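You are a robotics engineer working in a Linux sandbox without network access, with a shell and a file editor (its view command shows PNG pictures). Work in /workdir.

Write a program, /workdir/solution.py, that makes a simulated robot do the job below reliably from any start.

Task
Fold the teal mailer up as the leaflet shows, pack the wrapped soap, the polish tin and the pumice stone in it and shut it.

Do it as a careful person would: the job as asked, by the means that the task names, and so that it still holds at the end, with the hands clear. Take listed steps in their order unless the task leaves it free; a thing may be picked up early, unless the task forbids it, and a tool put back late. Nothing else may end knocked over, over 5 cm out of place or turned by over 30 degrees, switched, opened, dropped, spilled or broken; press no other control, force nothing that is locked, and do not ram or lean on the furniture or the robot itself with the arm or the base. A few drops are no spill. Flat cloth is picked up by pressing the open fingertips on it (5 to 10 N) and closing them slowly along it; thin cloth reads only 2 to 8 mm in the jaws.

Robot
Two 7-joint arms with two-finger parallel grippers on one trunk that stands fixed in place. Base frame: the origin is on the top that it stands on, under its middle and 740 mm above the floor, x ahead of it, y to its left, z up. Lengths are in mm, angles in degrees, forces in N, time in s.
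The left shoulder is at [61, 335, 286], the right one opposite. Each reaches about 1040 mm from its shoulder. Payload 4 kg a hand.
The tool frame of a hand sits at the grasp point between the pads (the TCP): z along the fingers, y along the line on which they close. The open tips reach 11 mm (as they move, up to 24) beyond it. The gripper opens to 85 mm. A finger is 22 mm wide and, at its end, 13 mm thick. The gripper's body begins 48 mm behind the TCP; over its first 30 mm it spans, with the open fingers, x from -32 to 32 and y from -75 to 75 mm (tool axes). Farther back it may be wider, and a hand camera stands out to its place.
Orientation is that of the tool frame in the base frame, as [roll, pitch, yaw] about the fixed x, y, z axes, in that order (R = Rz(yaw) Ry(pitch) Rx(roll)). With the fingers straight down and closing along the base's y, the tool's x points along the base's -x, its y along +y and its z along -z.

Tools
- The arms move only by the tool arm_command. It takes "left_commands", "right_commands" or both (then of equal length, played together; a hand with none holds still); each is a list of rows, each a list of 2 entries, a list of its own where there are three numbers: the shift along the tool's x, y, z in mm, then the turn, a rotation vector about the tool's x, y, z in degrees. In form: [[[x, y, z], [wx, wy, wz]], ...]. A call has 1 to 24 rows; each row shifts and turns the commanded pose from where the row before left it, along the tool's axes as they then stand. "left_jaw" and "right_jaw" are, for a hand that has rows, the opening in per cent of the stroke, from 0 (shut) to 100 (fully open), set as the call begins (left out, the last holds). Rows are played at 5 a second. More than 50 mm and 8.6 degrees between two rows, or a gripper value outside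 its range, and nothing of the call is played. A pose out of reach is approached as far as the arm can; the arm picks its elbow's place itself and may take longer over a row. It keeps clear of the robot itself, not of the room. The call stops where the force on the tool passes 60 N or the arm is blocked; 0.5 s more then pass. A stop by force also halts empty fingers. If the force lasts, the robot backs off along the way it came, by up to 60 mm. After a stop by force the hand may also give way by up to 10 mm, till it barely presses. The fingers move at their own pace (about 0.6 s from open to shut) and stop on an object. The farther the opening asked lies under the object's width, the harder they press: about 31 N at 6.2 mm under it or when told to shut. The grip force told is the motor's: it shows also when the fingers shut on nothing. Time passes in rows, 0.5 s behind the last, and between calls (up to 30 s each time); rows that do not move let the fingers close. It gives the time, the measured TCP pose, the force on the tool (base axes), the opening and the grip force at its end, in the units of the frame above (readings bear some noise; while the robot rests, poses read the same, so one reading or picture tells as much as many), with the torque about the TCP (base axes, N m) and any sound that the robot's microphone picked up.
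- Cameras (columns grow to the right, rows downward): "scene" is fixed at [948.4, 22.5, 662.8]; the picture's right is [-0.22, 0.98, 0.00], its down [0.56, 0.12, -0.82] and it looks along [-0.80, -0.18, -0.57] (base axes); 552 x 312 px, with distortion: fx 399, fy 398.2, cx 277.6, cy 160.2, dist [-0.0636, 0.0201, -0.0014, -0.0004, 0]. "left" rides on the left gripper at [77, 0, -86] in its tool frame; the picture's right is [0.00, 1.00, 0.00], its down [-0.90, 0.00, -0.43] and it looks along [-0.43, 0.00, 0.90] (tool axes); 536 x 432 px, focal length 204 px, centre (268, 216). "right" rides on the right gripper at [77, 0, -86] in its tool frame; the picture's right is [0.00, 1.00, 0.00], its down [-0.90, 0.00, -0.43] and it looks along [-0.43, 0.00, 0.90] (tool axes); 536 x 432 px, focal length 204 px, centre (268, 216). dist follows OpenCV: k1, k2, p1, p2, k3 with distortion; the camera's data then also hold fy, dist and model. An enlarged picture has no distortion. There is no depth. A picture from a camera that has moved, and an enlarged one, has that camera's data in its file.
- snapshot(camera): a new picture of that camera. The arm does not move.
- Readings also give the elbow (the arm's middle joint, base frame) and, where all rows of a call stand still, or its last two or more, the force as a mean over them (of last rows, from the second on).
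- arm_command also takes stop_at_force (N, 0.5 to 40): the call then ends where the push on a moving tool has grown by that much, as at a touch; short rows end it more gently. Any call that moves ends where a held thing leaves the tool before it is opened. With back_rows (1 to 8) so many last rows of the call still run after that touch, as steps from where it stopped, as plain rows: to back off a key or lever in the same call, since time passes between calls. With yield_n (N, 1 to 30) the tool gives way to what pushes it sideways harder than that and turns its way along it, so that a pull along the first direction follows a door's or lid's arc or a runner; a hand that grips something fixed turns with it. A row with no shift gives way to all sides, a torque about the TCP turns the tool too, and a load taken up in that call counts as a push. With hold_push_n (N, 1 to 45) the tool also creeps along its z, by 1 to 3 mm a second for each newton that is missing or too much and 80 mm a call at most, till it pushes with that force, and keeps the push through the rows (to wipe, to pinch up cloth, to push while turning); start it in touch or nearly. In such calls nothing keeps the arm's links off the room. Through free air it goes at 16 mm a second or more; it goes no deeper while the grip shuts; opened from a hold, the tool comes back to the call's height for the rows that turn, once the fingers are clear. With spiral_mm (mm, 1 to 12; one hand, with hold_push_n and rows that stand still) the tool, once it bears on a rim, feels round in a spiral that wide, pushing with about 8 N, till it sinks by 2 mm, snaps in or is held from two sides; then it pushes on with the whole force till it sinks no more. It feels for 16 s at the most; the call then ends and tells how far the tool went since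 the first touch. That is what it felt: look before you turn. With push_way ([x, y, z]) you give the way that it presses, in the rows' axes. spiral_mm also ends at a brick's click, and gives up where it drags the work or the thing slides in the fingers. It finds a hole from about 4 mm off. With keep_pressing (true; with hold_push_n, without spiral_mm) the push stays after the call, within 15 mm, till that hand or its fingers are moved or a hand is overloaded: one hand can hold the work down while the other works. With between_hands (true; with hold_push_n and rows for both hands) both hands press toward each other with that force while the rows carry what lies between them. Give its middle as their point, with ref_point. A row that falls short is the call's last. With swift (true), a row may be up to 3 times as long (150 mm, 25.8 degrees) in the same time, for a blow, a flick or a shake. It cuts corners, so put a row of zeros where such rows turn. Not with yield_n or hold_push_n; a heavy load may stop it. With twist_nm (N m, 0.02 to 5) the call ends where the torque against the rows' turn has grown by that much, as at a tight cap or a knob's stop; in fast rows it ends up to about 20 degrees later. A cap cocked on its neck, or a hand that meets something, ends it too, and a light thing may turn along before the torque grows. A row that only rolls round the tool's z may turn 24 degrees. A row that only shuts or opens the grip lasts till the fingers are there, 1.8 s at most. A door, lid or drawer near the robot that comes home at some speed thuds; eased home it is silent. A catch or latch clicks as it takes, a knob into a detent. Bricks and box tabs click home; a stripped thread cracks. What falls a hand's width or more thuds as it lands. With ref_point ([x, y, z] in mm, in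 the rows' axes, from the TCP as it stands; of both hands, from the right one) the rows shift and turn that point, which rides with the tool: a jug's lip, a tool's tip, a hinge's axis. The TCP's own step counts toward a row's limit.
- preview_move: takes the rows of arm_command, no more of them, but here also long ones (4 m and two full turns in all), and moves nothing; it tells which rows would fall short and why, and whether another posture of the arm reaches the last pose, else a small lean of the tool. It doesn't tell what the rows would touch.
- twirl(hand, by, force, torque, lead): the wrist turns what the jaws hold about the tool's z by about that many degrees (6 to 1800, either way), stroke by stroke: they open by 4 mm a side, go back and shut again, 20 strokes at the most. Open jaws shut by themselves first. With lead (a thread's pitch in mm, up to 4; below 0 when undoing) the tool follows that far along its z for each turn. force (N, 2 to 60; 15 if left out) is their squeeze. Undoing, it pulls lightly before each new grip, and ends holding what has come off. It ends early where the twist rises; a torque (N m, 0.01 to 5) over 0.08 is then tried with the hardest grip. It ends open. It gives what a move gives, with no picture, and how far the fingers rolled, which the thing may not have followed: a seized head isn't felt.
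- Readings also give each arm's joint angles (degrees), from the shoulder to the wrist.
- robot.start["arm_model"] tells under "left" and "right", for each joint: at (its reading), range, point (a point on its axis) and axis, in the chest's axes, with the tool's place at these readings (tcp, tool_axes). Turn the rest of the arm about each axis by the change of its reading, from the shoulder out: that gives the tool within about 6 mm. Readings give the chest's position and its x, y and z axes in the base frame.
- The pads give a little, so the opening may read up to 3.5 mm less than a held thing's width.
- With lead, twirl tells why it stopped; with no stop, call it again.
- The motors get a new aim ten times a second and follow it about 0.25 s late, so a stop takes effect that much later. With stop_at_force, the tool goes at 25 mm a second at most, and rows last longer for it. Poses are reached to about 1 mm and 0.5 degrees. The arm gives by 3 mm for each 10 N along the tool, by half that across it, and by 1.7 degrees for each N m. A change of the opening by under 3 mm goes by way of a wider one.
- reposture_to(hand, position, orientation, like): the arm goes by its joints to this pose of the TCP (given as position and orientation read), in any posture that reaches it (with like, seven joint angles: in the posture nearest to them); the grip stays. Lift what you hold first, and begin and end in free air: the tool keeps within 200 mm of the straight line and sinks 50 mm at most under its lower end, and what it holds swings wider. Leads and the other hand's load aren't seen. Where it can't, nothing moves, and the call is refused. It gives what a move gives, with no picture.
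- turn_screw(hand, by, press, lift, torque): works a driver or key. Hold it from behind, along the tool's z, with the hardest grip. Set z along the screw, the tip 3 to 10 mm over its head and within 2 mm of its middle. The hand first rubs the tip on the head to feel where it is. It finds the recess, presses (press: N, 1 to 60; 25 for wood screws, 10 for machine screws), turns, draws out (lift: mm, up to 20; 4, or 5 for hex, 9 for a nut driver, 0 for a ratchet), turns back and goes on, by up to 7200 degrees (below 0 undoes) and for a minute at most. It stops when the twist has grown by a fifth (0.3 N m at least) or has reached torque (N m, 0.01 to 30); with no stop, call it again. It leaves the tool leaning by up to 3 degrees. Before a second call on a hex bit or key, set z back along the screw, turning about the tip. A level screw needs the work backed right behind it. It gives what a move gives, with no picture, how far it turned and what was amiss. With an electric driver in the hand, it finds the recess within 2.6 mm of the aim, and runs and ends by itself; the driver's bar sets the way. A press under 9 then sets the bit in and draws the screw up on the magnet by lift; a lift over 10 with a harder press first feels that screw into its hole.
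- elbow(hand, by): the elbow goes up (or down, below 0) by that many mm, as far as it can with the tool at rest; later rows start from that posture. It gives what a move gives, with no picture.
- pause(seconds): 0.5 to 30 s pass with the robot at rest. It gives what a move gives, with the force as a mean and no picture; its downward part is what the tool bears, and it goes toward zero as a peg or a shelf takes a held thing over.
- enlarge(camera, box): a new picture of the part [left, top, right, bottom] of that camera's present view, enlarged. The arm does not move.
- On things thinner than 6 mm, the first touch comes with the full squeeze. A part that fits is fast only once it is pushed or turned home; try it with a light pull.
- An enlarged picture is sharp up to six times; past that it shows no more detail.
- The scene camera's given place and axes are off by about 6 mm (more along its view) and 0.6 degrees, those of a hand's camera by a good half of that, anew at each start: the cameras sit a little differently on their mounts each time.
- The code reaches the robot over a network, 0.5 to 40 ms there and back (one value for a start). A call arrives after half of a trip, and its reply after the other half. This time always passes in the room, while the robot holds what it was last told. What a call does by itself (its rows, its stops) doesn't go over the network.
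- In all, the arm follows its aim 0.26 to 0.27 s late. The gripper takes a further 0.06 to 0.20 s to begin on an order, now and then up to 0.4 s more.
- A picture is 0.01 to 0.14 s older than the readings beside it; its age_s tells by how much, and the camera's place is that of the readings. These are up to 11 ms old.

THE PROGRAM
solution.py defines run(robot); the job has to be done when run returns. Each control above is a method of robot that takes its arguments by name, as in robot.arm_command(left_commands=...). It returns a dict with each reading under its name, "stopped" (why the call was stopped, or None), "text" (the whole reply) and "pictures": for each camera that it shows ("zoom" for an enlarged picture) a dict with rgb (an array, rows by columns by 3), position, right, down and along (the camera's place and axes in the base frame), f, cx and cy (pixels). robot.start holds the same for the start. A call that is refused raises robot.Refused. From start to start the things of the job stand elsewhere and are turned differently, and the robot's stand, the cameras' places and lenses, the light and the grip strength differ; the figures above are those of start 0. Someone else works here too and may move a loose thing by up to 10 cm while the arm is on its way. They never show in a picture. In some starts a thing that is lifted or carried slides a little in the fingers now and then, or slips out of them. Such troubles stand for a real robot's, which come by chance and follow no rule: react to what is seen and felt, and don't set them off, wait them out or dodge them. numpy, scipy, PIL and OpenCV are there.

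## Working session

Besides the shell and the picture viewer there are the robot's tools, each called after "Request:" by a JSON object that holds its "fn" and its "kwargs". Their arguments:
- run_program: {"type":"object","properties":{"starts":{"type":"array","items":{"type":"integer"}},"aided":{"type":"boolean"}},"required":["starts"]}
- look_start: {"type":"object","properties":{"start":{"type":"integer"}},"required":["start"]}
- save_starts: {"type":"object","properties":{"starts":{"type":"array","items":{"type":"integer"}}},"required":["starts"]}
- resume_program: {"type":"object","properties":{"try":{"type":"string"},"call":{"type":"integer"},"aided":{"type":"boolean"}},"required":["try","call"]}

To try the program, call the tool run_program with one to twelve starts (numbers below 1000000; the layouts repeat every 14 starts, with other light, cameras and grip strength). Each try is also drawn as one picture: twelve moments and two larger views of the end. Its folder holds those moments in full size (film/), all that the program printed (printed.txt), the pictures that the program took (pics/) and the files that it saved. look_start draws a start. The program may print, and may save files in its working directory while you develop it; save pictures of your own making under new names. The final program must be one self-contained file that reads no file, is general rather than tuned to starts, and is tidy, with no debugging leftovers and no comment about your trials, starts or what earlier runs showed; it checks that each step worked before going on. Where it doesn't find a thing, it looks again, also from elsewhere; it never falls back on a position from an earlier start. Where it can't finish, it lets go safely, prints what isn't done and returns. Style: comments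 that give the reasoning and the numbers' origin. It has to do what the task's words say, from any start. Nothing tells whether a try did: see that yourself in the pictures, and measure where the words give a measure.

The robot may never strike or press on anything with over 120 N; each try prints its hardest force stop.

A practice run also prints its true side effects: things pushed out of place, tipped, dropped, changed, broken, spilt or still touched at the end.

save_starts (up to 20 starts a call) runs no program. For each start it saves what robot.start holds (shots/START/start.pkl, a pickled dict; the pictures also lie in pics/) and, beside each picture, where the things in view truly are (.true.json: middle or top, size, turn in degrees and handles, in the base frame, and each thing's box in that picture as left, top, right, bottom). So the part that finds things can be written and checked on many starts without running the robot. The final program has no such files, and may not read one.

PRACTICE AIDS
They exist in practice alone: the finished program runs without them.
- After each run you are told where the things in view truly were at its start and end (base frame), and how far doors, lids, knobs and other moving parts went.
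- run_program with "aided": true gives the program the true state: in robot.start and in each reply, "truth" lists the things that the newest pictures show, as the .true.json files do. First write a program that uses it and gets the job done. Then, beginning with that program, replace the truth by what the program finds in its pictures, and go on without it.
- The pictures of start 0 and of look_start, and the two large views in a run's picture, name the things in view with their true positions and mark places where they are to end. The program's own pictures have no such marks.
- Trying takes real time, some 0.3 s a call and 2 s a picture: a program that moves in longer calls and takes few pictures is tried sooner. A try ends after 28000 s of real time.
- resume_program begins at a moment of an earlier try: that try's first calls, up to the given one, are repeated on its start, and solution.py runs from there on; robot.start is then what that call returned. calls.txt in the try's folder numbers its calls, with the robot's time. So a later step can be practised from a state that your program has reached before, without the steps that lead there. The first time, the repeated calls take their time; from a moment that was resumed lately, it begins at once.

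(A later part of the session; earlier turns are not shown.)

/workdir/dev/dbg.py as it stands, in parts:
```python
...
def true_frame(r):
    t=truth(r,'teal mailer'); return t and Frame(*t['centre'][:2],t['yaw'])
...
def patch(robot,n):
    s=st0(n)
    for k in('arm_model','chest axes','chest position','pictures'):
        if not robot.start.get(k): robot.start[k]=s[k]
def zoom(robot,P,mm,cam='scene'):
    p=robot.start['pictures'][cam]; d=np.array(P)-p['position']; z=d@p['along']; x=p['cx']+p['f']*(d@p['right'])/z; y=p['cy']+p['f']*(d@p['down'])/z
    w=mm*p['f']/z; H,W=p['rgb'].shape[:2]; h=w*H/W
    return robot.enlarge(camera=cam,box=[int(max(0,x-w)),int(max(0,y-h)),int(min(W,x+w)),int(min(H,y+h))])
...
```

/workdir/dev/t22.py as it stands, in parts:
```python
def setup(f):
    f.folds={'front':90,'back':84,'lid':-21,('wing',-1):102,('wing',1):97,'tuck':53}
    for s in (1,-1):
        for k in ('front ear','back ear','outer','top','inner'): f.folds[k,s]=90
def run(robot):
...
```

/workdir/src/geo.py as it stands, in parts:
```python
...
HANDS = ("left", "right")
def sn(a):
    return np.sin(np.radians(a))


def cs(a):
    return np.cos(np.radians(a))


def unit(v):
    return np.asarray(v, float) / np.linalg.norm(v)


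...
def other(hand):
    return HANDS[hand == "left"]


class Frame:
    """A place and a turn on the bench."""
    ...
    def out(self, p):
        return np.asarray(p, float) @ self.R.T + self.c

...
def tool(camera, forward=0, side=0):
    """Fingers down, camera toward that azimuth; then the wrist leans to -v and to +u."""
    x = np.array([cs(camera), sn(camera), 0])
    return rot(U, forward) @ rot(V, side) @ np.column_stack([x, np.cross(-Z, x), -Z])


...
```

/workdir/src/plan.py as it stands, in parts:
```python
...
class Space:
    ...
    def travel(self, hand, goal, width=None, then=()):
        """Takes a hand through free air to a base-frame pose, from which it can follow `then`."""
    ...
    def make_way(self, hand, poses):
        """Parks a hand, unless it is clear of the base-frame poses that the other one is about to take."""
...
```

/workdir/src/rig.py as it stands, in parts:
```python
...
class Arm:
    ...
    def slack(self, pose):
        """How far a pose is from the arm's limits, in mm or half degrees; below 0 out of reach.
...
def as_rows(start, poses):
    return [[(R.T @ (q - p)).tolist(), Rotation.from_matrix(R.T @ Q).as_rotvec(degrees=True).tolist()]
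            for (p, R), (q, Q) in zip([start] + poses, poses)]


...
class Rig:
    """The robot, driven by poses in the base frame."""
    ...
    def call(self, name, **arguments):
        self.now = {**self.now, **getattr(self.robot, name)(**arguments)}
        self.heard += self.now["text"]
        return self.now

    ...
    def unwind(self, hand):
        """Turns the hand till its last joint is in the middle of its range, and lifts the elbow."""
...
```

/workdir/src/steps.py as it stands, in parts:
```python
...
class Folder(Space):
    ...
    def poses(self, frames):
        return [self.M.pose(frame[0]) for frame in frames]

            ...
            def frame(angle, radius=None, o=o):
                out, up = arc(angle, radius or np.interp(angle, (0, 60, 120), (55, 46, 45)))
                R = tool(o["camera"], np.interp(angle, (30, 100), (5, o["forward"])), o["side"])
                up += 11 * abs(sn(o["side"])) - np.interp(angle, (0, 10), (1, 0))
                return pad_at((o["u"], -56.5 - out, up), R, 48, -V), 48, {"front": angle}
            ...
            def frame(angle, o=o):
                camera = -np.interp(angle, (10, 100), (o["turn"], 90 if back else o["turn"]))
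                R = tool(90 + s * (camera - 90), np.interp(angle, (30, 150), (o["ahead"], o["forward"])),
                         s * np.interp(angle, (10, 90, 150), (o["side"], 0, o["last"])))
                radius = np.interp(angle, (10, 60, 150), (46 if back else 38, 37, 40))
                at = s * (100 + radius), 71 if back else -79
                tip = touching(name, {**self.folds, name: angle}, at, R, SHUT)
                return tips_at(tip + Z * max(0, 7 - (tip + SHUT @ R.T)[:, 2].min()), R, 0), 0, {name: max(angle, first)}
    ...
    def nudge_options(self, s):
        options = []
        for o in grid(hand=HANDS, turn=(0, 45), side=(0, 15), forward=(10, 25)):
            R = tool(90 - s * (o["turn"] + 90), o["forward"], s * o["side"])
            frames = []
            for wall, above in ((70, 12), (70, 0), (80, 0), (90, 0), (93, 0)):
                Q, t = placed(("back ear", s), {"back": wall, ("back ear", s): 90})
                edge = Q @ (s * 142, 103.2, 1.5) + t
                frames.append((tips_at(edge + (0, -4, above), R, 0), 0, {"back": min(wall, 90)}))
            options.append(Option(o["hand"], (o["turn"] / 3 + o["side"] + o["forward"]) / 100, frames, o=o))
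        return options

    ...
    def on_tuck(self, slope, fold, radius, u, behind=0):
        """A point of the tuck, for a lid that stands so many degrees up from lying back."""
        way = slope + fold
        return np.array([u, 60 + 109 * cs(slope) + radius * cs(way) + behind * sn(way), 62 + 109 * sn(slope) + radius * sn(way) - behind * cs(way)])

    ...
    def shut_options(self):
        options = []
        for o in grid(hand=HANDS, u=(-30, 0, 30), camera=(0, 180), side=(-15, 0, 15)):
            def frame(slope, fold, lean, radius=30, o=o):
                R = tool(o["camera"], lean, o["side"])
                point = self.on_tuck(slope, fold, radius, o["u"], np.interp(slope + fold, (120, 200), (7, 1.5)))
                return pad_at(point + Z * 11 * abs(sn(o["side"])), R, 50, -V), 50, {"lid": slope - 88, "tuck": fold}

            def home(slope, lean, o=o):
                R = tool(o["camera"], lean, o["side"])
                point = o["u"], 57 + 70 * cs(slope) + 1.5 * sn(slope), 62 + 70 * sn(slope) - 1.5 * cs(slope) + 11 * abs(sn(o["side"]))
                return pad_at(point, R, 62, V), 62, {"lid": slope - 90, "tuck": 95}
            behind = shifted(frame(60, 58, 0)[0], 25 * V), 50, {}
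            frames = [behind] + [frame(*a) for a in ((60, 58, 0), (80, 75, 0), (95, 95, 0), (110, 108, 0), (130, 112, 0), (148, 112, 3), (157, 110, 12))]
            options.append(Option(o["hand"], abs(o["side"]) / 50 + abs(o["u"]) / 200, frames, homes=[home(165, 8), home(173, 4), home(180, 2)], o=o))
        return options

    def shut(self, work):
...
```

```bash
cd /workdir && python3 - <<'E'
s=open('src/steps.py').read()
s=s.replace("np.array([u, 60 + 109 * cs(slope)","np.array([u, 63.4 + 109 * cs(slope)")
s=s.replace("def frame(slope, fold, lean, radius=30, o=o):","def frame(slope, fold, lean, radius=36, o=o):")
s=s.replace("((60, 58, 0), (80, 75, 0), (95, 95, 0), (110, 108, 0), (130, 112, 0), (148, 112, 3), (157, 110, 12))","((62, 55, 0), (80, 72, 0), (95, 92, 0), (110, 106, 0), (130, 112, 3), (146, 114, 8), (156, 112, 16))")
s=s.replace('point = o["u"], 57 + 70','point = o["u"], 63 + 70')
open('src/steps.py','w').write(s)
E
cat > dev/t23.py <<'E'
def setup(f):
    f.folds={'front':90,'back':84,'lid':-21,('wing',-1):102,('wing',1):97,'tuck':53}
    for s in (1,-1):
        for k in ('front ear','back ear','outer','top','inner'): f.folds[k,s]=90
def run(robot):
    patch(robot,3); g=Rig(robot); f=Folder(g); f.M=Frame(296,-61,90); setup(f)
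    w=[o for o in f.shut_options() if o.o=={'hand': 'right', 'u': -30, 'camera': 0, 'side': 0}][0]
    f.shut(w)
    zoom(robot,f.M.out((0,0,60)),200); g.call('pause',seconds=.5)
E
./mk dev/t23.py; head -4 runs/051_start3/printed.txt; sed -n 279,296p runs/051_start3/calls.txt
```

```text
built
0.150437702481481 {'hand': 'right', 'u': -30, 'camera': 0, 'side': 0} {'hand': 'left', 'forward': 0, 'side': 25}
[] l [108.1   0.8  62.6] F [ 0.  -0.3  0.1] w 0.2 M=[295.0, -61.0, 2.0],90.0,0 
rim l [108.1   0.8  62.6] F [ 0.  -0.3  0.1] w 0.2 M=[295.0, -61.0, 2.0],90.0,0 
rim l [106.4   0.5  61. ] F [ 6.1  2.5 29.6] w 0.2 M=[295.0, -61.0, 2.0],90.0,0 rwt=80.0 riw=99.2
279 498.5 s arm_command
280 500.1 s arm_command
281 501.4 s arm_command
282 501.6 s preview_move
283 507.9 s arm_command
284 509.2 s arm_command
285 510.6 s arm_command
286 511.3 s arm_command
287 512.0 s arm_command
288 512.8 s arm_command
289 513.5 s arm_command
290 513.8 s preview_move
291 517.7 s arm_command
292 518.5 s arm_command
293 520.4 s arm_command
294 521.8 s arm_command
295 523.9 s arm_command
296 525.6 s arm_command
```

Request:
{"fn": "resume_program", "kwargs": {"try": "runs/051_start3", "call": 289, "aided": true}}

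```text
start 3: the program ran to its end; ended at 544 s after 25 calls; force stops 0; side effects: set box right side is still touched; set box right roll is still touched; picture: runs/052_start3/film.png
truly, at the start (base frame, mm): teal mailer middle [266.0, -64.0, 2.0], turned 79.0 degrees; wrapped soap middle [292.0, 239.0, 9.0], turned -12.0 degrees; teal mailer inside top [263.0, -63.0, 3.0], turned 79.0 degrees; polish tin middle [206.0, 323.0, 9.0], turned -16.0 degrees; pumice stone middle [157.0, 201.0, 9.0], turned 19.0 degrees; teal mailer right front ear middle [375.0, 42.0, 2.0], turned to -0.0 degrees (shut 90.0, open 0.0); teal mailer front wall middle [352.0, -81.0, 2.0], turned to -0.0 degrees (shut 90.0, open 0.0); teal mailer right outer wall middle [292.0, 67.0, 2.0], turned to 0.0 degrees (shut 90.0, open 0.0); teal mailer right wall top middle [299.0, 100.0, 2.0], turned to 0.0 degrees (shut 90.0, open 0.0); teal mailer right inner wall middle [306.0, 133.0, 2.0], turned to 0.0 degrees (shut 90.0, open 0.0); teal mailer right back ear middle [207.0, 75.0, 2.0], turned to 0.0 degrees (shut 90.0, open 0.0); teal mailer back wall middle [181.0, -47.0, 2.0], turned to -0.0 degrees (shut 90.0, open 0.0); teal mailer left front ear middle [326.0, -203.0, 2.0], turned to -0.0 degrees (shut 90.0, open 0.0); terminal cap middle [295.0, 395.0, 13.0], turned 90.0 degrees; teal mailer left outer wall middle [240.0, -196.0, 2.0], turned to -0.0 degrees (shut 90.0, open 0.0); terminal cap middle [295.0, 450.0, 13.0], turned 90.0 degrees
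truly, at the end (base frame, mm): teal mailer middle [296.0, -62.0, 2.0], turned 90.0 degrees; wrapped soap middle [292.0, 239.0, 9.0], turned -12.0 degrees; teal mailer inside top [292.0, -62.0, 3.0], turned 90.0 degrees; polish tin middle [206.0, 323.0, 9.0], turned -16.0 degrees; pumice stone middle [157.0, 201.0, 9.0], turned 19.0 degrees; teal mailer right wall top middle [296.0, 37.0, 63.0], turned to 80.0 degrees (shut 90.0, open 0.0); teal mailer right outer wall middle [296.0, 41.0, 32.0], turned to 90.4 degrees (shut 90.0, open 0.0); teal mailer right lid wing middle [289.0, 27.0, 38.0], turned to 96.4 degrees (shut 90.0, open 0.0); teal mailer right inner wall middle [296.0, 34.0, 34.0], turned to 99.2 degrees (shut 90.0, open 0.0); teal mailer right back ear middle [262.0, 38.0, 33.0], turned to 90.8 degrees (shut 90.0, open 0.0); teal mailer right front ear middle [327.0, 37.0, 30.0], turned to 91.0 degrees (shut 90.0, open 0.0); teal mailer lid middle [289.0, -62.0, 60.0], turned to 96.8 degrees (shut 90.0, open 0.0); teal mailer front wall middle [352.0, -62.0, 32.0], turned to 90.7 degrees (shut 90.0, open 0.0); teal mailer tuck flap middle [347.0, -62.0, 31.0], turned to 82.1 degrees (shut 90.0, open 0.0); teal mailer left wall top middle [295.0, -162.0, 63.0], turned to 79.1 degrees (shut 90.0, open 0.0); teal mailer left lid wing middle [289.0, -150.0, 38.0], turned to 101.6 degrees (shut 90.0, open 0.0)
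truly, parts that move: teal mailer right front ear turns from 90 (shut) to 0 (open) degrees: -0 at the start, -0 to 91 on the way, 91 at the end; teal mailer front wall turns from 90 (shut) to 0 (open) degrees: -0 at the start, -0 to 90.8 on the way, 90.7 at the end; teal mailer right outer wall turns from 90 (shut) to 0 (open) degrees: 0 at the start, 0 to 90.4 on the way, 90.4 at the end; teal mailer right wall top turns from 90 (shut) to 0 (open) degrees: 0 at the start, 0 to 80 on the way, 80 at the end; teal mailer right inner wall turns from 90 (shut) to 0 (open) degrees: 0 at the start, 0 to 99.3 on the way, 99.2 at the end; teal mailer right back ear turns from 90 (shut) to 0 (open) degrees: 0 at the start, 0 to 91 on the way, 90.8 at the end; teal mailer back wall turns from 90 (shut) to 0 (open) degrees: -0 at the start, -0 to 83.5 on the way, 83.5 at the end; teal mailer left front ear turns from 90 (shut) to 0 (open) degrees: -0 at the start, -0 to 89.5 on the way, 89.5 at the end
[] r [-30.4 156.3 192.3] F [ 0.1 -0.2 -0.2] w 50.4 M=[296.0, -61.0, 2.0],90.0,0 l=-21.3 t=None tf=52.8 bw=83.4 fw=90.8 llw=101.7 rlw=96.4
[-26, 55] r [-29.6 128.  193.9] F [-0.5  0.8  0.7] w 50.4 M=[296.0, -61.0, 2.0],90.0,0 l=-17.4 t=None tf=53.5 bw=83.4 fw=90.8 llw=101.7 rlw=96.4
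[-8, 72] r [-30.2  76.7 189.9] F [-0.8  0.9  1.1] w 50.4 M=[296.0, -61.0, 2.0],90.0,0 l=2.8 t=None tf=63.5 bw=83.4 fw=90.8 llw=101.7 rlw=96.4
[7, 92] r [-29.2  42.3 169.4] F [-0.7  0.2  2.3] w 50.4 M=[296.0, -61.0, 2.0],90.0,0 l=18.0 t=None tf=81.4 bw=83.5 fw=90.8 llw=101.7 rlw=96.4
[22, 106] r [-29.6  18.8 146.1] F [-0.2 -1.9  4.6] w 51.3 M=[296.0, -62.0, 2.0],90.0,0 l=33.3 t=None tf=96.8 bw=83.5 fw=90.8 llw=101.7 rlw=96.4
[42, 112] r [-29.2  -3.7 117.6] F [-0.8 -2.7  4.3] w 51.3 M=[296.0, -62.0, 2.0],90.0,0 l=52.4 t=None tf=101.5 bw=None fw=90.8 llw=101.7 rlw=96.4
[58, 114] r [-29.3 -14.4  93.2] F [ 0.7 -4.3  3.6] w 51.3 M=[296.0, -62.0, 2.0],90.0,0 l=67.5 t=None tf=103.0 bw=None fw=90.8 llw=101.7 rlw=96.4
[68, 112] r [-29.3 -19.3  79.2] F [ 0.1 -4.2  2.6] w 51.3 M=[295.0, -62.0, 2.0],90.0,0 l=77.2 t=None tf=100.9 bw=None fw=90.8 llw=101.7 rlw=96.4
[75, 95] r [-29.5 -34.5  78.3] F [-0.9  2.5  1.8] w 62.7 M=[295.0, -62.0, 2.0],90.0,0 l=78.0 t=None tf=96.6 bw=None fw=90.8 llw=101.7 rlw=96.4
[83, 95] r [-29.2 -38.3  71.3] F [0.3 0.7 3.1] w 62.7 M=[296.0, -62.0, 2.0],90.0,0 l=85.9 t=None tf=92.2 bw=None fw=90.8 llw=101.7 rlw=96.4
[90, 95] r [-29.5 -39.   63.1] F [-0.4  0.4  2.9] w 62.0 M=[296.0, -62.0, 2.0],90.0,0 l=94.0 t=None tf=85.2 bw=None fw=90.8 llw=101.7 rlw=96.4
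bear r [-29.5 -39.2  59.6] F [-0.7  0.2  3.9] w 62.8 M=[296.0, -62.0, 2.0],90.0,0 l=96.9 t=None tf=82.1 bw=None fw=90.7 llw=101.7 rlw=96.4
bear r [-29.4 -39.2  59.2] F [-1.9  0.1  9.3] w 63.6 M=[296.0, -62.0, 2.0],90.0,0 l=96.9 t=None tf=82.1 bw=None fw=90.7 llw=101.7 rlw=96.4
[]
up r [-29.  -38.9  70.6] F [-0.1 -0.8  0.3] w 62.5 M=[296.0, -62.0, 2.0],90.0,0 l=96.8 t=None tf=82.1 bw=None fw=90.7 llw=101.6 rlw=96.4
up r [-28.2 -38.9  84.6] F [-0.2  0.3  0. ] w 62.5 M=[296.0, -62.0, 2.0],90.0,0 l=96.8 t=None tf=82.1 bw=None fw=90.7 llw=101.6 rlw=96.4
up r [-29.2 -38.7  98.7] F [-0.1  0.1 -0.5] w 62.5 M=[296.0, -62.0, 2.0],90.0,0 l=96.8 t=None tf=82.1 bw=None fw=90.7 llw=101.6 rlw=96.4
up r [-28.7 -38.2 115.5] F [0.5 0.6 0.2] w 62.5 M=[296.0, -62.0, 2.0],90.0,0 l=96.8 t=None tf=82.1 bw=None fw=90.7 llw=101.6 rlw=96.4
```

```bash
cd /workdir
ls runs/052_start3/pics; mkdir -p backup && cp -r src backup/src_1
```

```text
380_zoom.json
380_zoom.png
```

View /workdir/runs/052_start3/film.png

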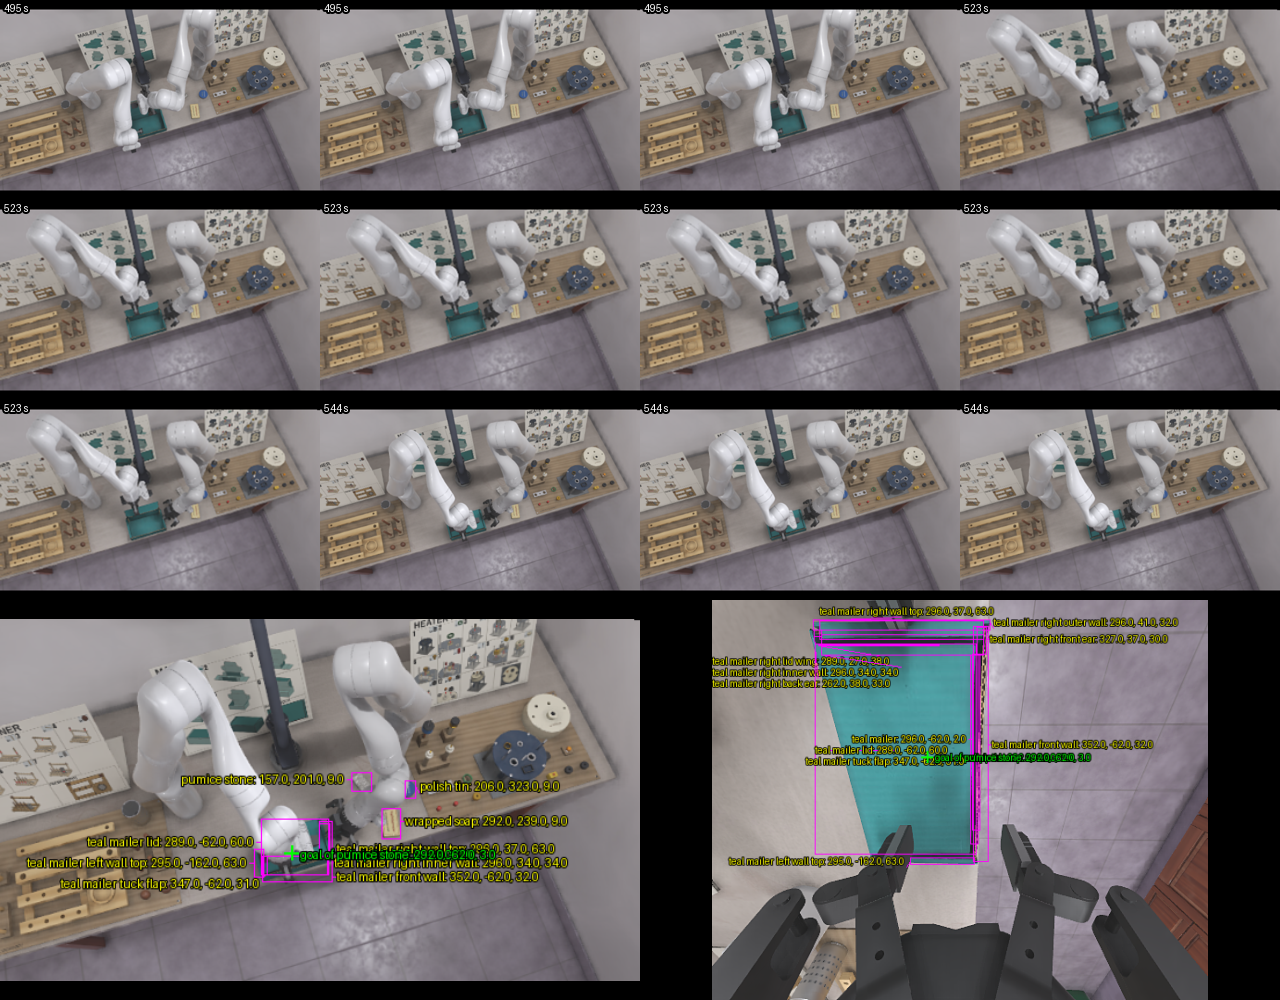

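View /workdir/pics/maps.png

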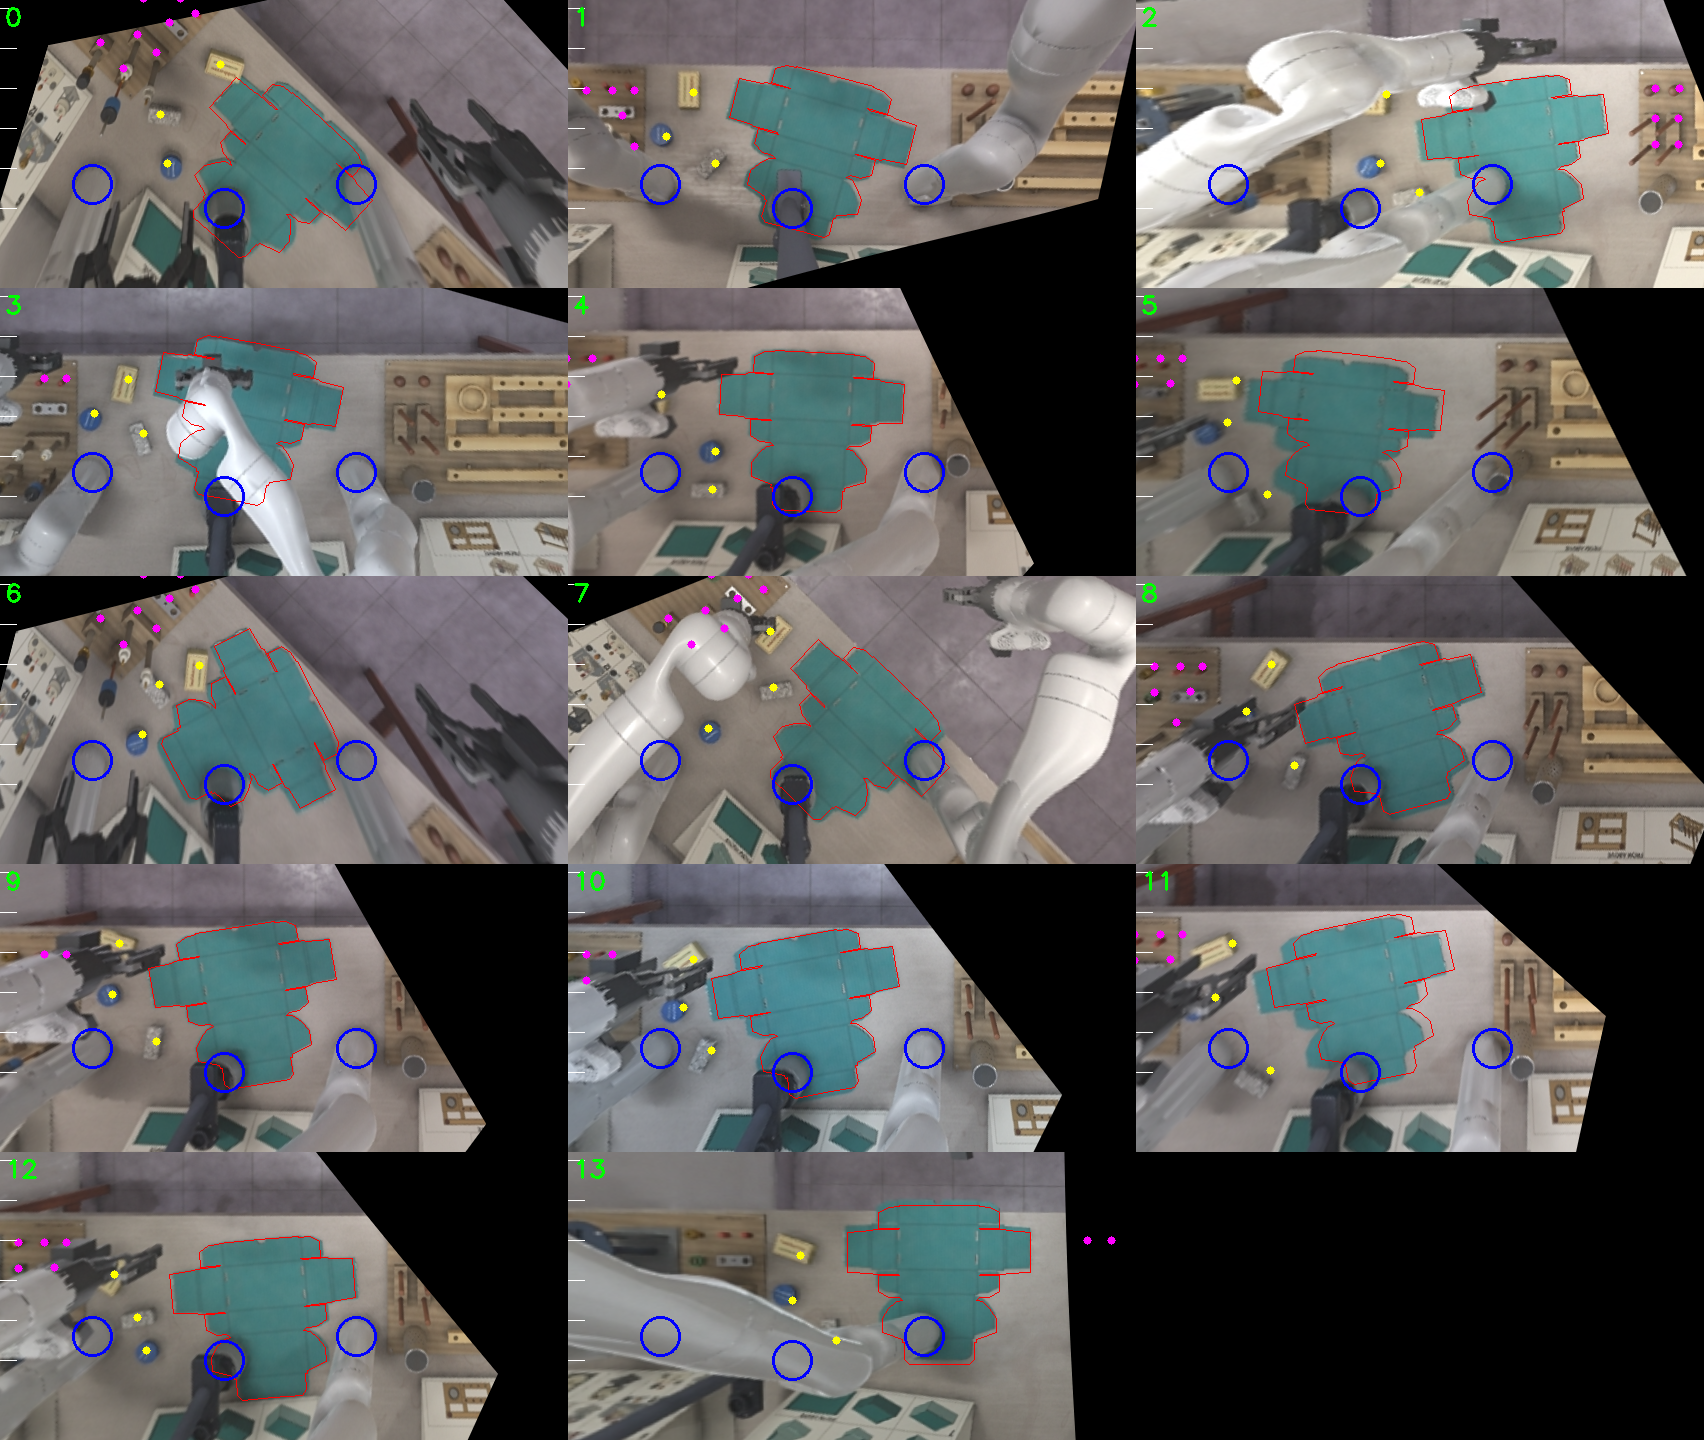

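```bash
cd /workdir && cat dev/maps.py dev/rect.py; ls shots/3 shots/3/pics; python3 - <<'E'
import json,glob,pickle
d=json.load(open(sorted(glob.glob('shots/3/pics/*scene*.true.json'))[0])); print(d.keys() if isinstance(d,dict) else type(d))
for k,v in d.items():
    if isinstance(v,list):
        for t in v[:60]: print(json.dumps(t)[:230])
    else: print(k,str(v)[:300])
s=pickle.load(open('shots/3/start.pkl','rb')); print(s.keys()); print({k:(v if k!='rgb' else v.shape) for k,v in s['pictures']['scene'].items()}); print({k:(v if k!='rgb' else v.shape) for k,v in s['pictures']['left'].items()})
E
```

```text
import pickle,json,glob,numpy as np,cv2,sys
sys.path.insert(0,'dev')
from rect import project
half=[(0,-116.5),(99.5,-116.5),(100,-114),(126,-112.5),(151,-98),(151,-59.5),(100,-59.5),(103.5,-57),(164,-57),(170.5,-53),(229,-50),(229,50),(170.5,53),(164,57),(103.5,57),(100,59.5),(151,59.5),(151,98),(126,112.5),(100,114),(92,120),(108,124),(126,141),(143,166),(143,201),(92,219),(92,226.5),(87,226.5),(87,268),(75,280.5),(0,280.5)]
OUT=np.array(half+[(-u,v) for u,v in half[::-1]])
ims=[]
for n in range(14):
    st=pickle.load(open(f'shots/{n}/start.pkl','rb')); pic=st['pictures']['scene']
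    T=[]
    for f in glob.glob(f'shots/{n}/pics/*.true.json'): T+=json.load(open(f))['things']
    s=2.5; X=np.arange(520,-200,-s); Y=np.arange(560,-860,-s)
    P=np.stack(np.broadcast_arrays(X[:,None],Y[None,:],0*X[:,None]),-1).reshape(-1,3)
    q=np.asarray(project(pic,P)).T[:,:2].reshape(len(X),len(Y),2).astype(np.float32)
    im=cv2.remap(pic['rgb'][:,:,::-1].copy(),q[...,0],q[...,1],cv2.INTER_LINEAR)
    px=lambda p:(int((560-p[1])/s),int((520-p[0])/s))
    for t in T:
        if t['name']=='teal mailer':
            a=np.radians(t['yaw']); R=np.array([[np.cos(a),-np.sin(a)],[np.sin(a),np.cos(a)]])
            cv2.polylines(im,[np.array([px(p) for p in OUT@R.T+t['centre'][:2]])],True,(0,0,255),1)
        elif 'mailer' not in t['name'] and 'centre' in t: cv2.circle(im,px(t['centre']),4,(0,255,255) if t['name'] in('wrapped soap','polish tin','pumice stone') else (255,0,255),-1)
    for c in((0,0),(60,330),(60,-330)): cv2.circle(im,px(c),int(49/s),(255,0,0),2)
    for x in range(0,600,100): cv2.line(im,px((x,560)),px((x,520)),(255,255,255),1)
    cv2.putText(im,str(n),(5,25),0,.8,(0,255,0),2); ims.append(im)
ims.append(0*ims[0])
cv2.imwrite('pics/maps.png',np.vstack([np.hstack(ims[i:i+3]) for i in range(0,15,3)]))
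import numpy as np, cv2, pickle
def project(pic,P):
    d=P-pic['position']; z=d@pic['along']
    x=(d@pic['right'])/z; y=(d@pic['down'])/z
    if 'dist' in pic:
        k1,k2,p1,p2,k3=pic['dist']; r2=x*x+y*y; s=1+k1*r2+k2*r2*r2+k3*r2**3
        x,y=x*s+2*p1*x*y+p2*(r2+2*x*x), y*s+p1*(r2+2*y*y)+2*p2*x*y
    return pic['f']*x+pic['cx'], pic.get('fy',pic['f'])*y+pic['cy'], z
shots/3:
pics
start.pkl

shots/3/pics:
000_left.json
000_left.png
000_left.true.json
000_right.json
000_right.png
000_right.true.json
000_scene.json
000_scene.png
000_scene.true.json
dict_keys(['time_s', 'things'])
time_s 0.0
{"name": "teal mailer", "centre": [266.0, -64.0, 2.0], "size": [206.0, 113.0, 3.0], "yaw": 79.0, "tilt": 0, "foot_top_z": [0.0, 3.0], "box": [219, 178, 273, 212]}
{"name": "wrapped soap", "centre": [292.0, 239.0, 9.0], "size": [88.0, 50.0, 18.0], "yaw": -12.0, "tilt": 0, "foot_top_z": [0.0, 18.0], "box": [327, 162, 345, 189]}
{"name": "teal mailer inside", "top": [263.0, -63.0, 3.0], "size": [162.0, 86.0], "yaw": 79.0}
{"name": "polish tin", "centre": [206.0, 323.0, 9.0], "size": [54.0, 54.0, 18.0], "yaw": -16.0, "tilt": 0, "foot_top_z": [0.0, 18.0], "box": [343, 138, 358, 154]}
{"name": "pumice stone", "centre": [157.0, 201.0, 9.0], "size": [80.0, 36.0, 18.0], "yaw": 19.0, "tilt": 0, "foot_top_z": [0.0, 18.0], "box": [303, 132, 324, 154]}
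{"name": "teal mailer right front ear", "centre": [375.0, 42.0, 2.0], "handles": [[375.0, 62.0, 2.0]], "moves": "turns", "axis": [0.98, -0.19, 0.0], "pivot": [372.0, 17.0, 2.0], "now": -0.0, "shut_open": [90.0, 0.0], "box": [281, 
{"name": "teal mailer front wall", "centre": [352.0, -81.0, 2.0], "moves": "turns", "axis": [-0.19, -0.98, 0.0], "pivot": [322.0, -75.0, 2.0], "now": -0.0, "shut_open": [90.0, 0.0], "box": [221, 207, 283, 231]}
{"name": "teal mailer right outer wall", "centre": [292.0, 67.0, 2.0], "moves": "turns", "axis": [0.98, -0.19, 0.0], "pivot": [287.0, 37.0, 2.0], "now": 0.0, "shut_open": [90.0, 0.0], "box": [287, 173, 300, 206]}
{"name": "teal mailer right wall top", "centre": [299.0, 100.0, 2.0], "moves": "turns", "axis": [0.98, -0.19, 0.0], "pivot": [298.0, 97.0, 2.0], "now": 0.0, "shut_open": [90.0, 0.0], "box": [296, 174, 301, 204]}
{"name": "teal mailer right inner wall", "centre": [306.0, 133.0, 2.0], "handles": [[310.0, 155.0, 2.0]], "moves": "turns", "axis": [0.98, -0.19, 0.0], "pivot": [300.0, 104.0, 2.0], "now": 0.0, "shut_open": [90.0, 0.0], "box": [29
{"name": "teal mailer right back ear", "centre": [207.0, 75.0, 2.0], "handles": [[214.0, 93.0, 2.0]], "moves": "turns", "axis": [0.98, -0.19, 0.0], "pivot": [200.0, 51.0, 2.0], "now": 0.0, "shut_open": [90.0, 0.0]}
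{"name": "teal mailer back wall", "centre": [181.0, -47.0, 2.0], "moves": "turns", "axis": [0.19, 0.98, 0.0], "pivot": [211.0, -53.0, 2.0], "now": -0.0, "shut_open": [90.0, 0.0], "box": [219, 160, 258, 180]}
{"name": "teal mailer left front ear", "centre": [326.0, -203.0, 2.0], "handles": [[319.0, -222.0, 2.0]], "moves": "turns", "axis": [-0.98, 0.19, 0.0], "pivot": [333.0, -179.0, 2.0], "now": -0.0, "shut_open": [90.0, 0.0], "box": [
{"name": "terminal cap", "centre": [295.0, 395.0, 13.0], "size": [13.0, 13.0, 17.0], "yaw": 90.0, "tilt": 0, "foot_top_z": [4.0, 21.0]}
{"name": "teal mailer left outer wall", "centre": [240.0, -196.0, 2.0], "moves": "turns", "axis": [-0.98, 0.19, 0.0], "pivot": [246.0, -166.0, 2.0], "now": -0.0, "shut_open": [90.0, 0.0], "box": [201, 180, 220, 215]}
{"name": "terminal cap", "centre": [295.0, 450.0, 13.0], "size": [13.0, 13.0, 17.0], "yaw": 90.0, "tilt": 0, "foot_top_z": [4.0, 21.0]}
dict_keys(['stopped', 'text', 'time', 'left_position', 'left_orientation', 'left_ft_force', 'left_moment', 'left_width', 'left_grasp_force', 'left_joint angles', 'left_elbow', 'right_position', 'right_orientation', 'right_ft_force', 'right_moment', 'right_width', 'right_grasp_force', 'right_joint angles', 'right_elbow', 'chest position', 'chest axes', 'pictures', 'arm_model'])
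{'position': array([ 618.3,  -64.5, 1333.3]), 'right': array([0.2867, 0.958 , 0.    ]), 'down': array([ 0.9043, -0.2706, -0.3303]), 'along': array([-0.3165,  0.0947, -0.9439]), 'f': 399.0, 'cx': 277.6, 'cy': 160.2, 'fy': 398.2, 'dist': array([-0.0636,  0.0201, -0.0014, -0.0004,  0.    ]), 'model': 'radial', 'age_s': 0.047, 'rgb': (312, 552, 3)}
{'position': array([345.7, 343.4, 416.8]), 'right': array([ 9.e-04,  1.e+00, -6.e-04]), 'down': array([ 9.027e-01, -6.000e-04,  4.302e-01]), 'along': array([ 0.4302, -0.001 , -0.9027]), 'f': 203.8, 'cx': 268.0, 'cy': 216.0, 'age_s': 0.034, 'rgb': (432, 536, 3)}
```

```bash
cd /workdir && python3 - <<'E'
import json,glob
for n in range(14):
    T={}
    for f in glob.glob(f'shots/{n}/pics/*.true.json'):
        for t in json.load(open(f))['things']: T[t['name']]=t
    print(n,[(k.split()[-1][:4],T[k]['centre'][:2],T[k]['yaw'],T[k]['size']) if k in T else None for k in('teal mailer','wrapped soap','polish tin','pumice stone')])
E
cat > dev/t24.py <<'E'
def run(robot):
    g=Rig(robot); f=Folder(g); M=true_frame(robot.start); views=[]
    T=[t for t in robot.start['truth'] if t['name'] in ('wrapped soap','polish tin','pumice stone')]
    for h in HANDS: g.unwind(h)
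    f.M=M
    for h in HANDS:
        sh=g.arms[h].shoulder; poses=[]
        c=M.out((0,40,0)); out=unit((c-sh)*(1,1,0)); bearing=np.degrees(np.arctan2(out[1],out[0]))
        if h=='right' and c[1]<-250: bearing=0
        for turn,z in ((-85,260),(0,150),(85,260)):
            az=bearing+turn; p=c+Z*z+np.array([cs(az),sn(az),0])*(z-130)*0.5
            p[0]=max(p[0],230)
            while g.arms[h].slack((p,tool(az)))<15: p=p-out*10
            poses.append((p,tool(az)))
        f.make_way(other(h),poses)
        for p in poses:
            try: f.travel(h,p,85)
            except Failed as e: print(e); continue
            r=robot.snapshot(camera=h); views.append((h,r['pictures'][h],dict(g.now,pictures=None),r.get('truth')))
    f.make_way('left',[(t['centre']+Z*20,tool(90)) for t in T])
    for t in T:
        for h in HANDS:
            p=np.array(t['centre'])+Z*20; out=p-g.arms[h].shoulder; az=np.degrees(np.arctan2(out[1],out[0]))
            print(t['name'],h,p,round(g.arms[h].slack((p,tool(az)))))
            if h=='right':
                txt=robot.preview_move(right_commands=as_rows(g.aim[h],[(p+(80,0,200),tool(az)),(p+(0,0,150),tool(az)),(p,tool(az))]))['text']; print('    ',txt[:400])
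    r=robot.snapshot(camera='scene'); views.append(('scene',r['pictures']['scene'],dict(g.now,pictures=None),r.get('truth')))
    pickle.dump((robot.start,views),open('views.pkl','wb'))
E
./mk dev/t24.py
```

```text
0 [('mail', [135.0, -168.0], 48.0, [206.0, 113.0, 3.0]), ('soap', [358.0, 9.0], 72.0, [88.0, 50.0, 18.0]), ('tin', [112.0, 142.0], 180.0, [54.0, 54.0, 18.0]), ('ston', [235.0, 158.0], 82.0, [80.0, 36.0, 18.0])]
1 [('mail', [216.0, -78.0], 75.0, [206.0, 113.0, 3.0]), ('soap', [289.0, 247.0], -180.0, [88.0, 50.0, 18.0]), ('tin', [178.0, 314.0], -1.0, [54.0, 54.0, 18.0]), ('ston', [111.0, 192.0], 139.0, [80.0, 36.0, 18.0])]
2 [('mail', [203.0, -388.0], 98.0, [206.0, 113.0, 3.0]), ('soap', [284.0, -67.0], 178.0, [88.0, 50.0, 18.0]), ('tin', [112.0, -52.0], -25.0, [54.0, 54.0, 18.0]), ('ston', [38.0, -148.0], -81.0, [80.0, 36.0, 18.0])]
3 [('mail', [266.0, -64.0], 79.0, [206.0, 113.0, 3.0]), ('soap', [292.0, 239.0], -12.0, [88.0, 50.0, 18.0]), ('tin', [206.0, 323.0], -16.0, [54.0, 54.0, 18.0]), ('ston', [157.0, 201.0], 19.0, [80.0, 36.0, 18.0])]
4 [('mail', [242.0, -51.0], 87.0, [206.0, 113.0, 3.0]), ('soap', [254.0, 326.0], -8.0, [88.0, 50.0, 18.0]), ('tin', [112.0, 192.0], 178.0, [54.0, 54.0, 18.0]), ('ston', [16.0, 200.0], -90.0, [80.0, 36.0, 18.0])]
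5 [('mail', [237.0, 22.0], 84.0, [206.0, 113.0, 3.0]), ('soap', [290.0, 308.0], 90.0, [88.0, 50.0, 18.0]), ('tin', [185.0, 332.0], -50.0, [54.0, 54.0, 18.0]), ('ston', [4.0, 232.0], -155.0, [80.0, 36.0, 18.0])]
6 [('mail', [164.0, -127.0], 28.0, [206.0, 113.0, 3.0]), ('soap', [297.0, 61.0], -5.0, [88.0, 50.0, 18.0]), ('tin', [125.0, 204.0], -70.0, [54.0, 54.0, 18.0]), ('ston', [248.0, 161.0], -140.0, [80.0, 36.0, 18.0])]
7 [('mail', [165.0, -195.0], 46.0, [206.0, 113.0, 3.0]), ('soap', [381.0, 53.0], 139.0, [88.0, 50.0, 18.0]), ('tin', [139.0, 210.0], 126.0, [54.0, 54.0, 18.0]), ('ston', [242.0, 47.0], -80.0, [80.0, 36.0, 18.0])]
8 [('mail', [213.0, -69.0], 106.0, [206.0, 113.0, 3.0]), ('soap', [300.0, 222.0], -36.0, [88.0, 50.0, 18.0]), ('tin', [181.0, 285.0], 132.0, [54.0, 54.0, 18.0]), ('ston', [47.0, 163.0], -20.0, [80.0, 36.0, 18.0])]
9 [('mail', [246.0, -46.0], 99.0, [206.0, 113.0, 3.0]), ('soap', [321.0, 261.0], 71.0, [88.0, 50.0, 18.0]), ('tin', [195.0, 278.0], -160.0, [54.0, 54.0, 18.0]), ('ston', [77.0, 170.0], 172.0, [80.0, 36.0, 18.0])]
10 [('mail', [224.0, -34.0], 100.0, [206.0, 113.0, 3.0]), ('soap', [282.0, 247.0], 126.0, [88.0, 50.0, 18.0]), ('tin', [162.0, 271.0], 180.0, [54.0, 54.0, 18.0]), ('ston', [54.0, 202.0], 158.0, [80.0, 36.0, 18.0])]
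11 [('mail', [258.0, -1.0], 102.0, [206.0, 113.0, 3.0]), ('soap', [321.0, 319.0], -66.0, [88.0, 50.0, 18.0]), ('tin', [186.0, 361.0], -163.0, [54.0, 54.0, 18.0]), ('ston', [4.0, 225.0], -121.0, [80.0, 36.0, 18.0])]
12 [('mail', [185.0, -97.0], 95.0, [206.0, 113.0, 3.0]), ('soap', [213.0, 275.0], -33.0, [88.0, 50.0, 18.0]), ('tin', [24.0, 193.0], -35.0, [54.0, 54.0, 18.0]), ('ston', [106.0, 217.0], -79.0, [80.0, 36.0, 18.0])]
13 [('mail', [270.0, -368.0], 90.0, [206.0, 113.0, 3.0]), ('soap', [262.0, -20.0], -108.0, [88.0, 50.0, 18.0]), ('tin', [148.0, 0.0], -111.0, [54.0, 54.0, 18.0]), ('ston', [49.0, -110.0], 4.0, [80.0, 36.0, 18.0])]
built
```

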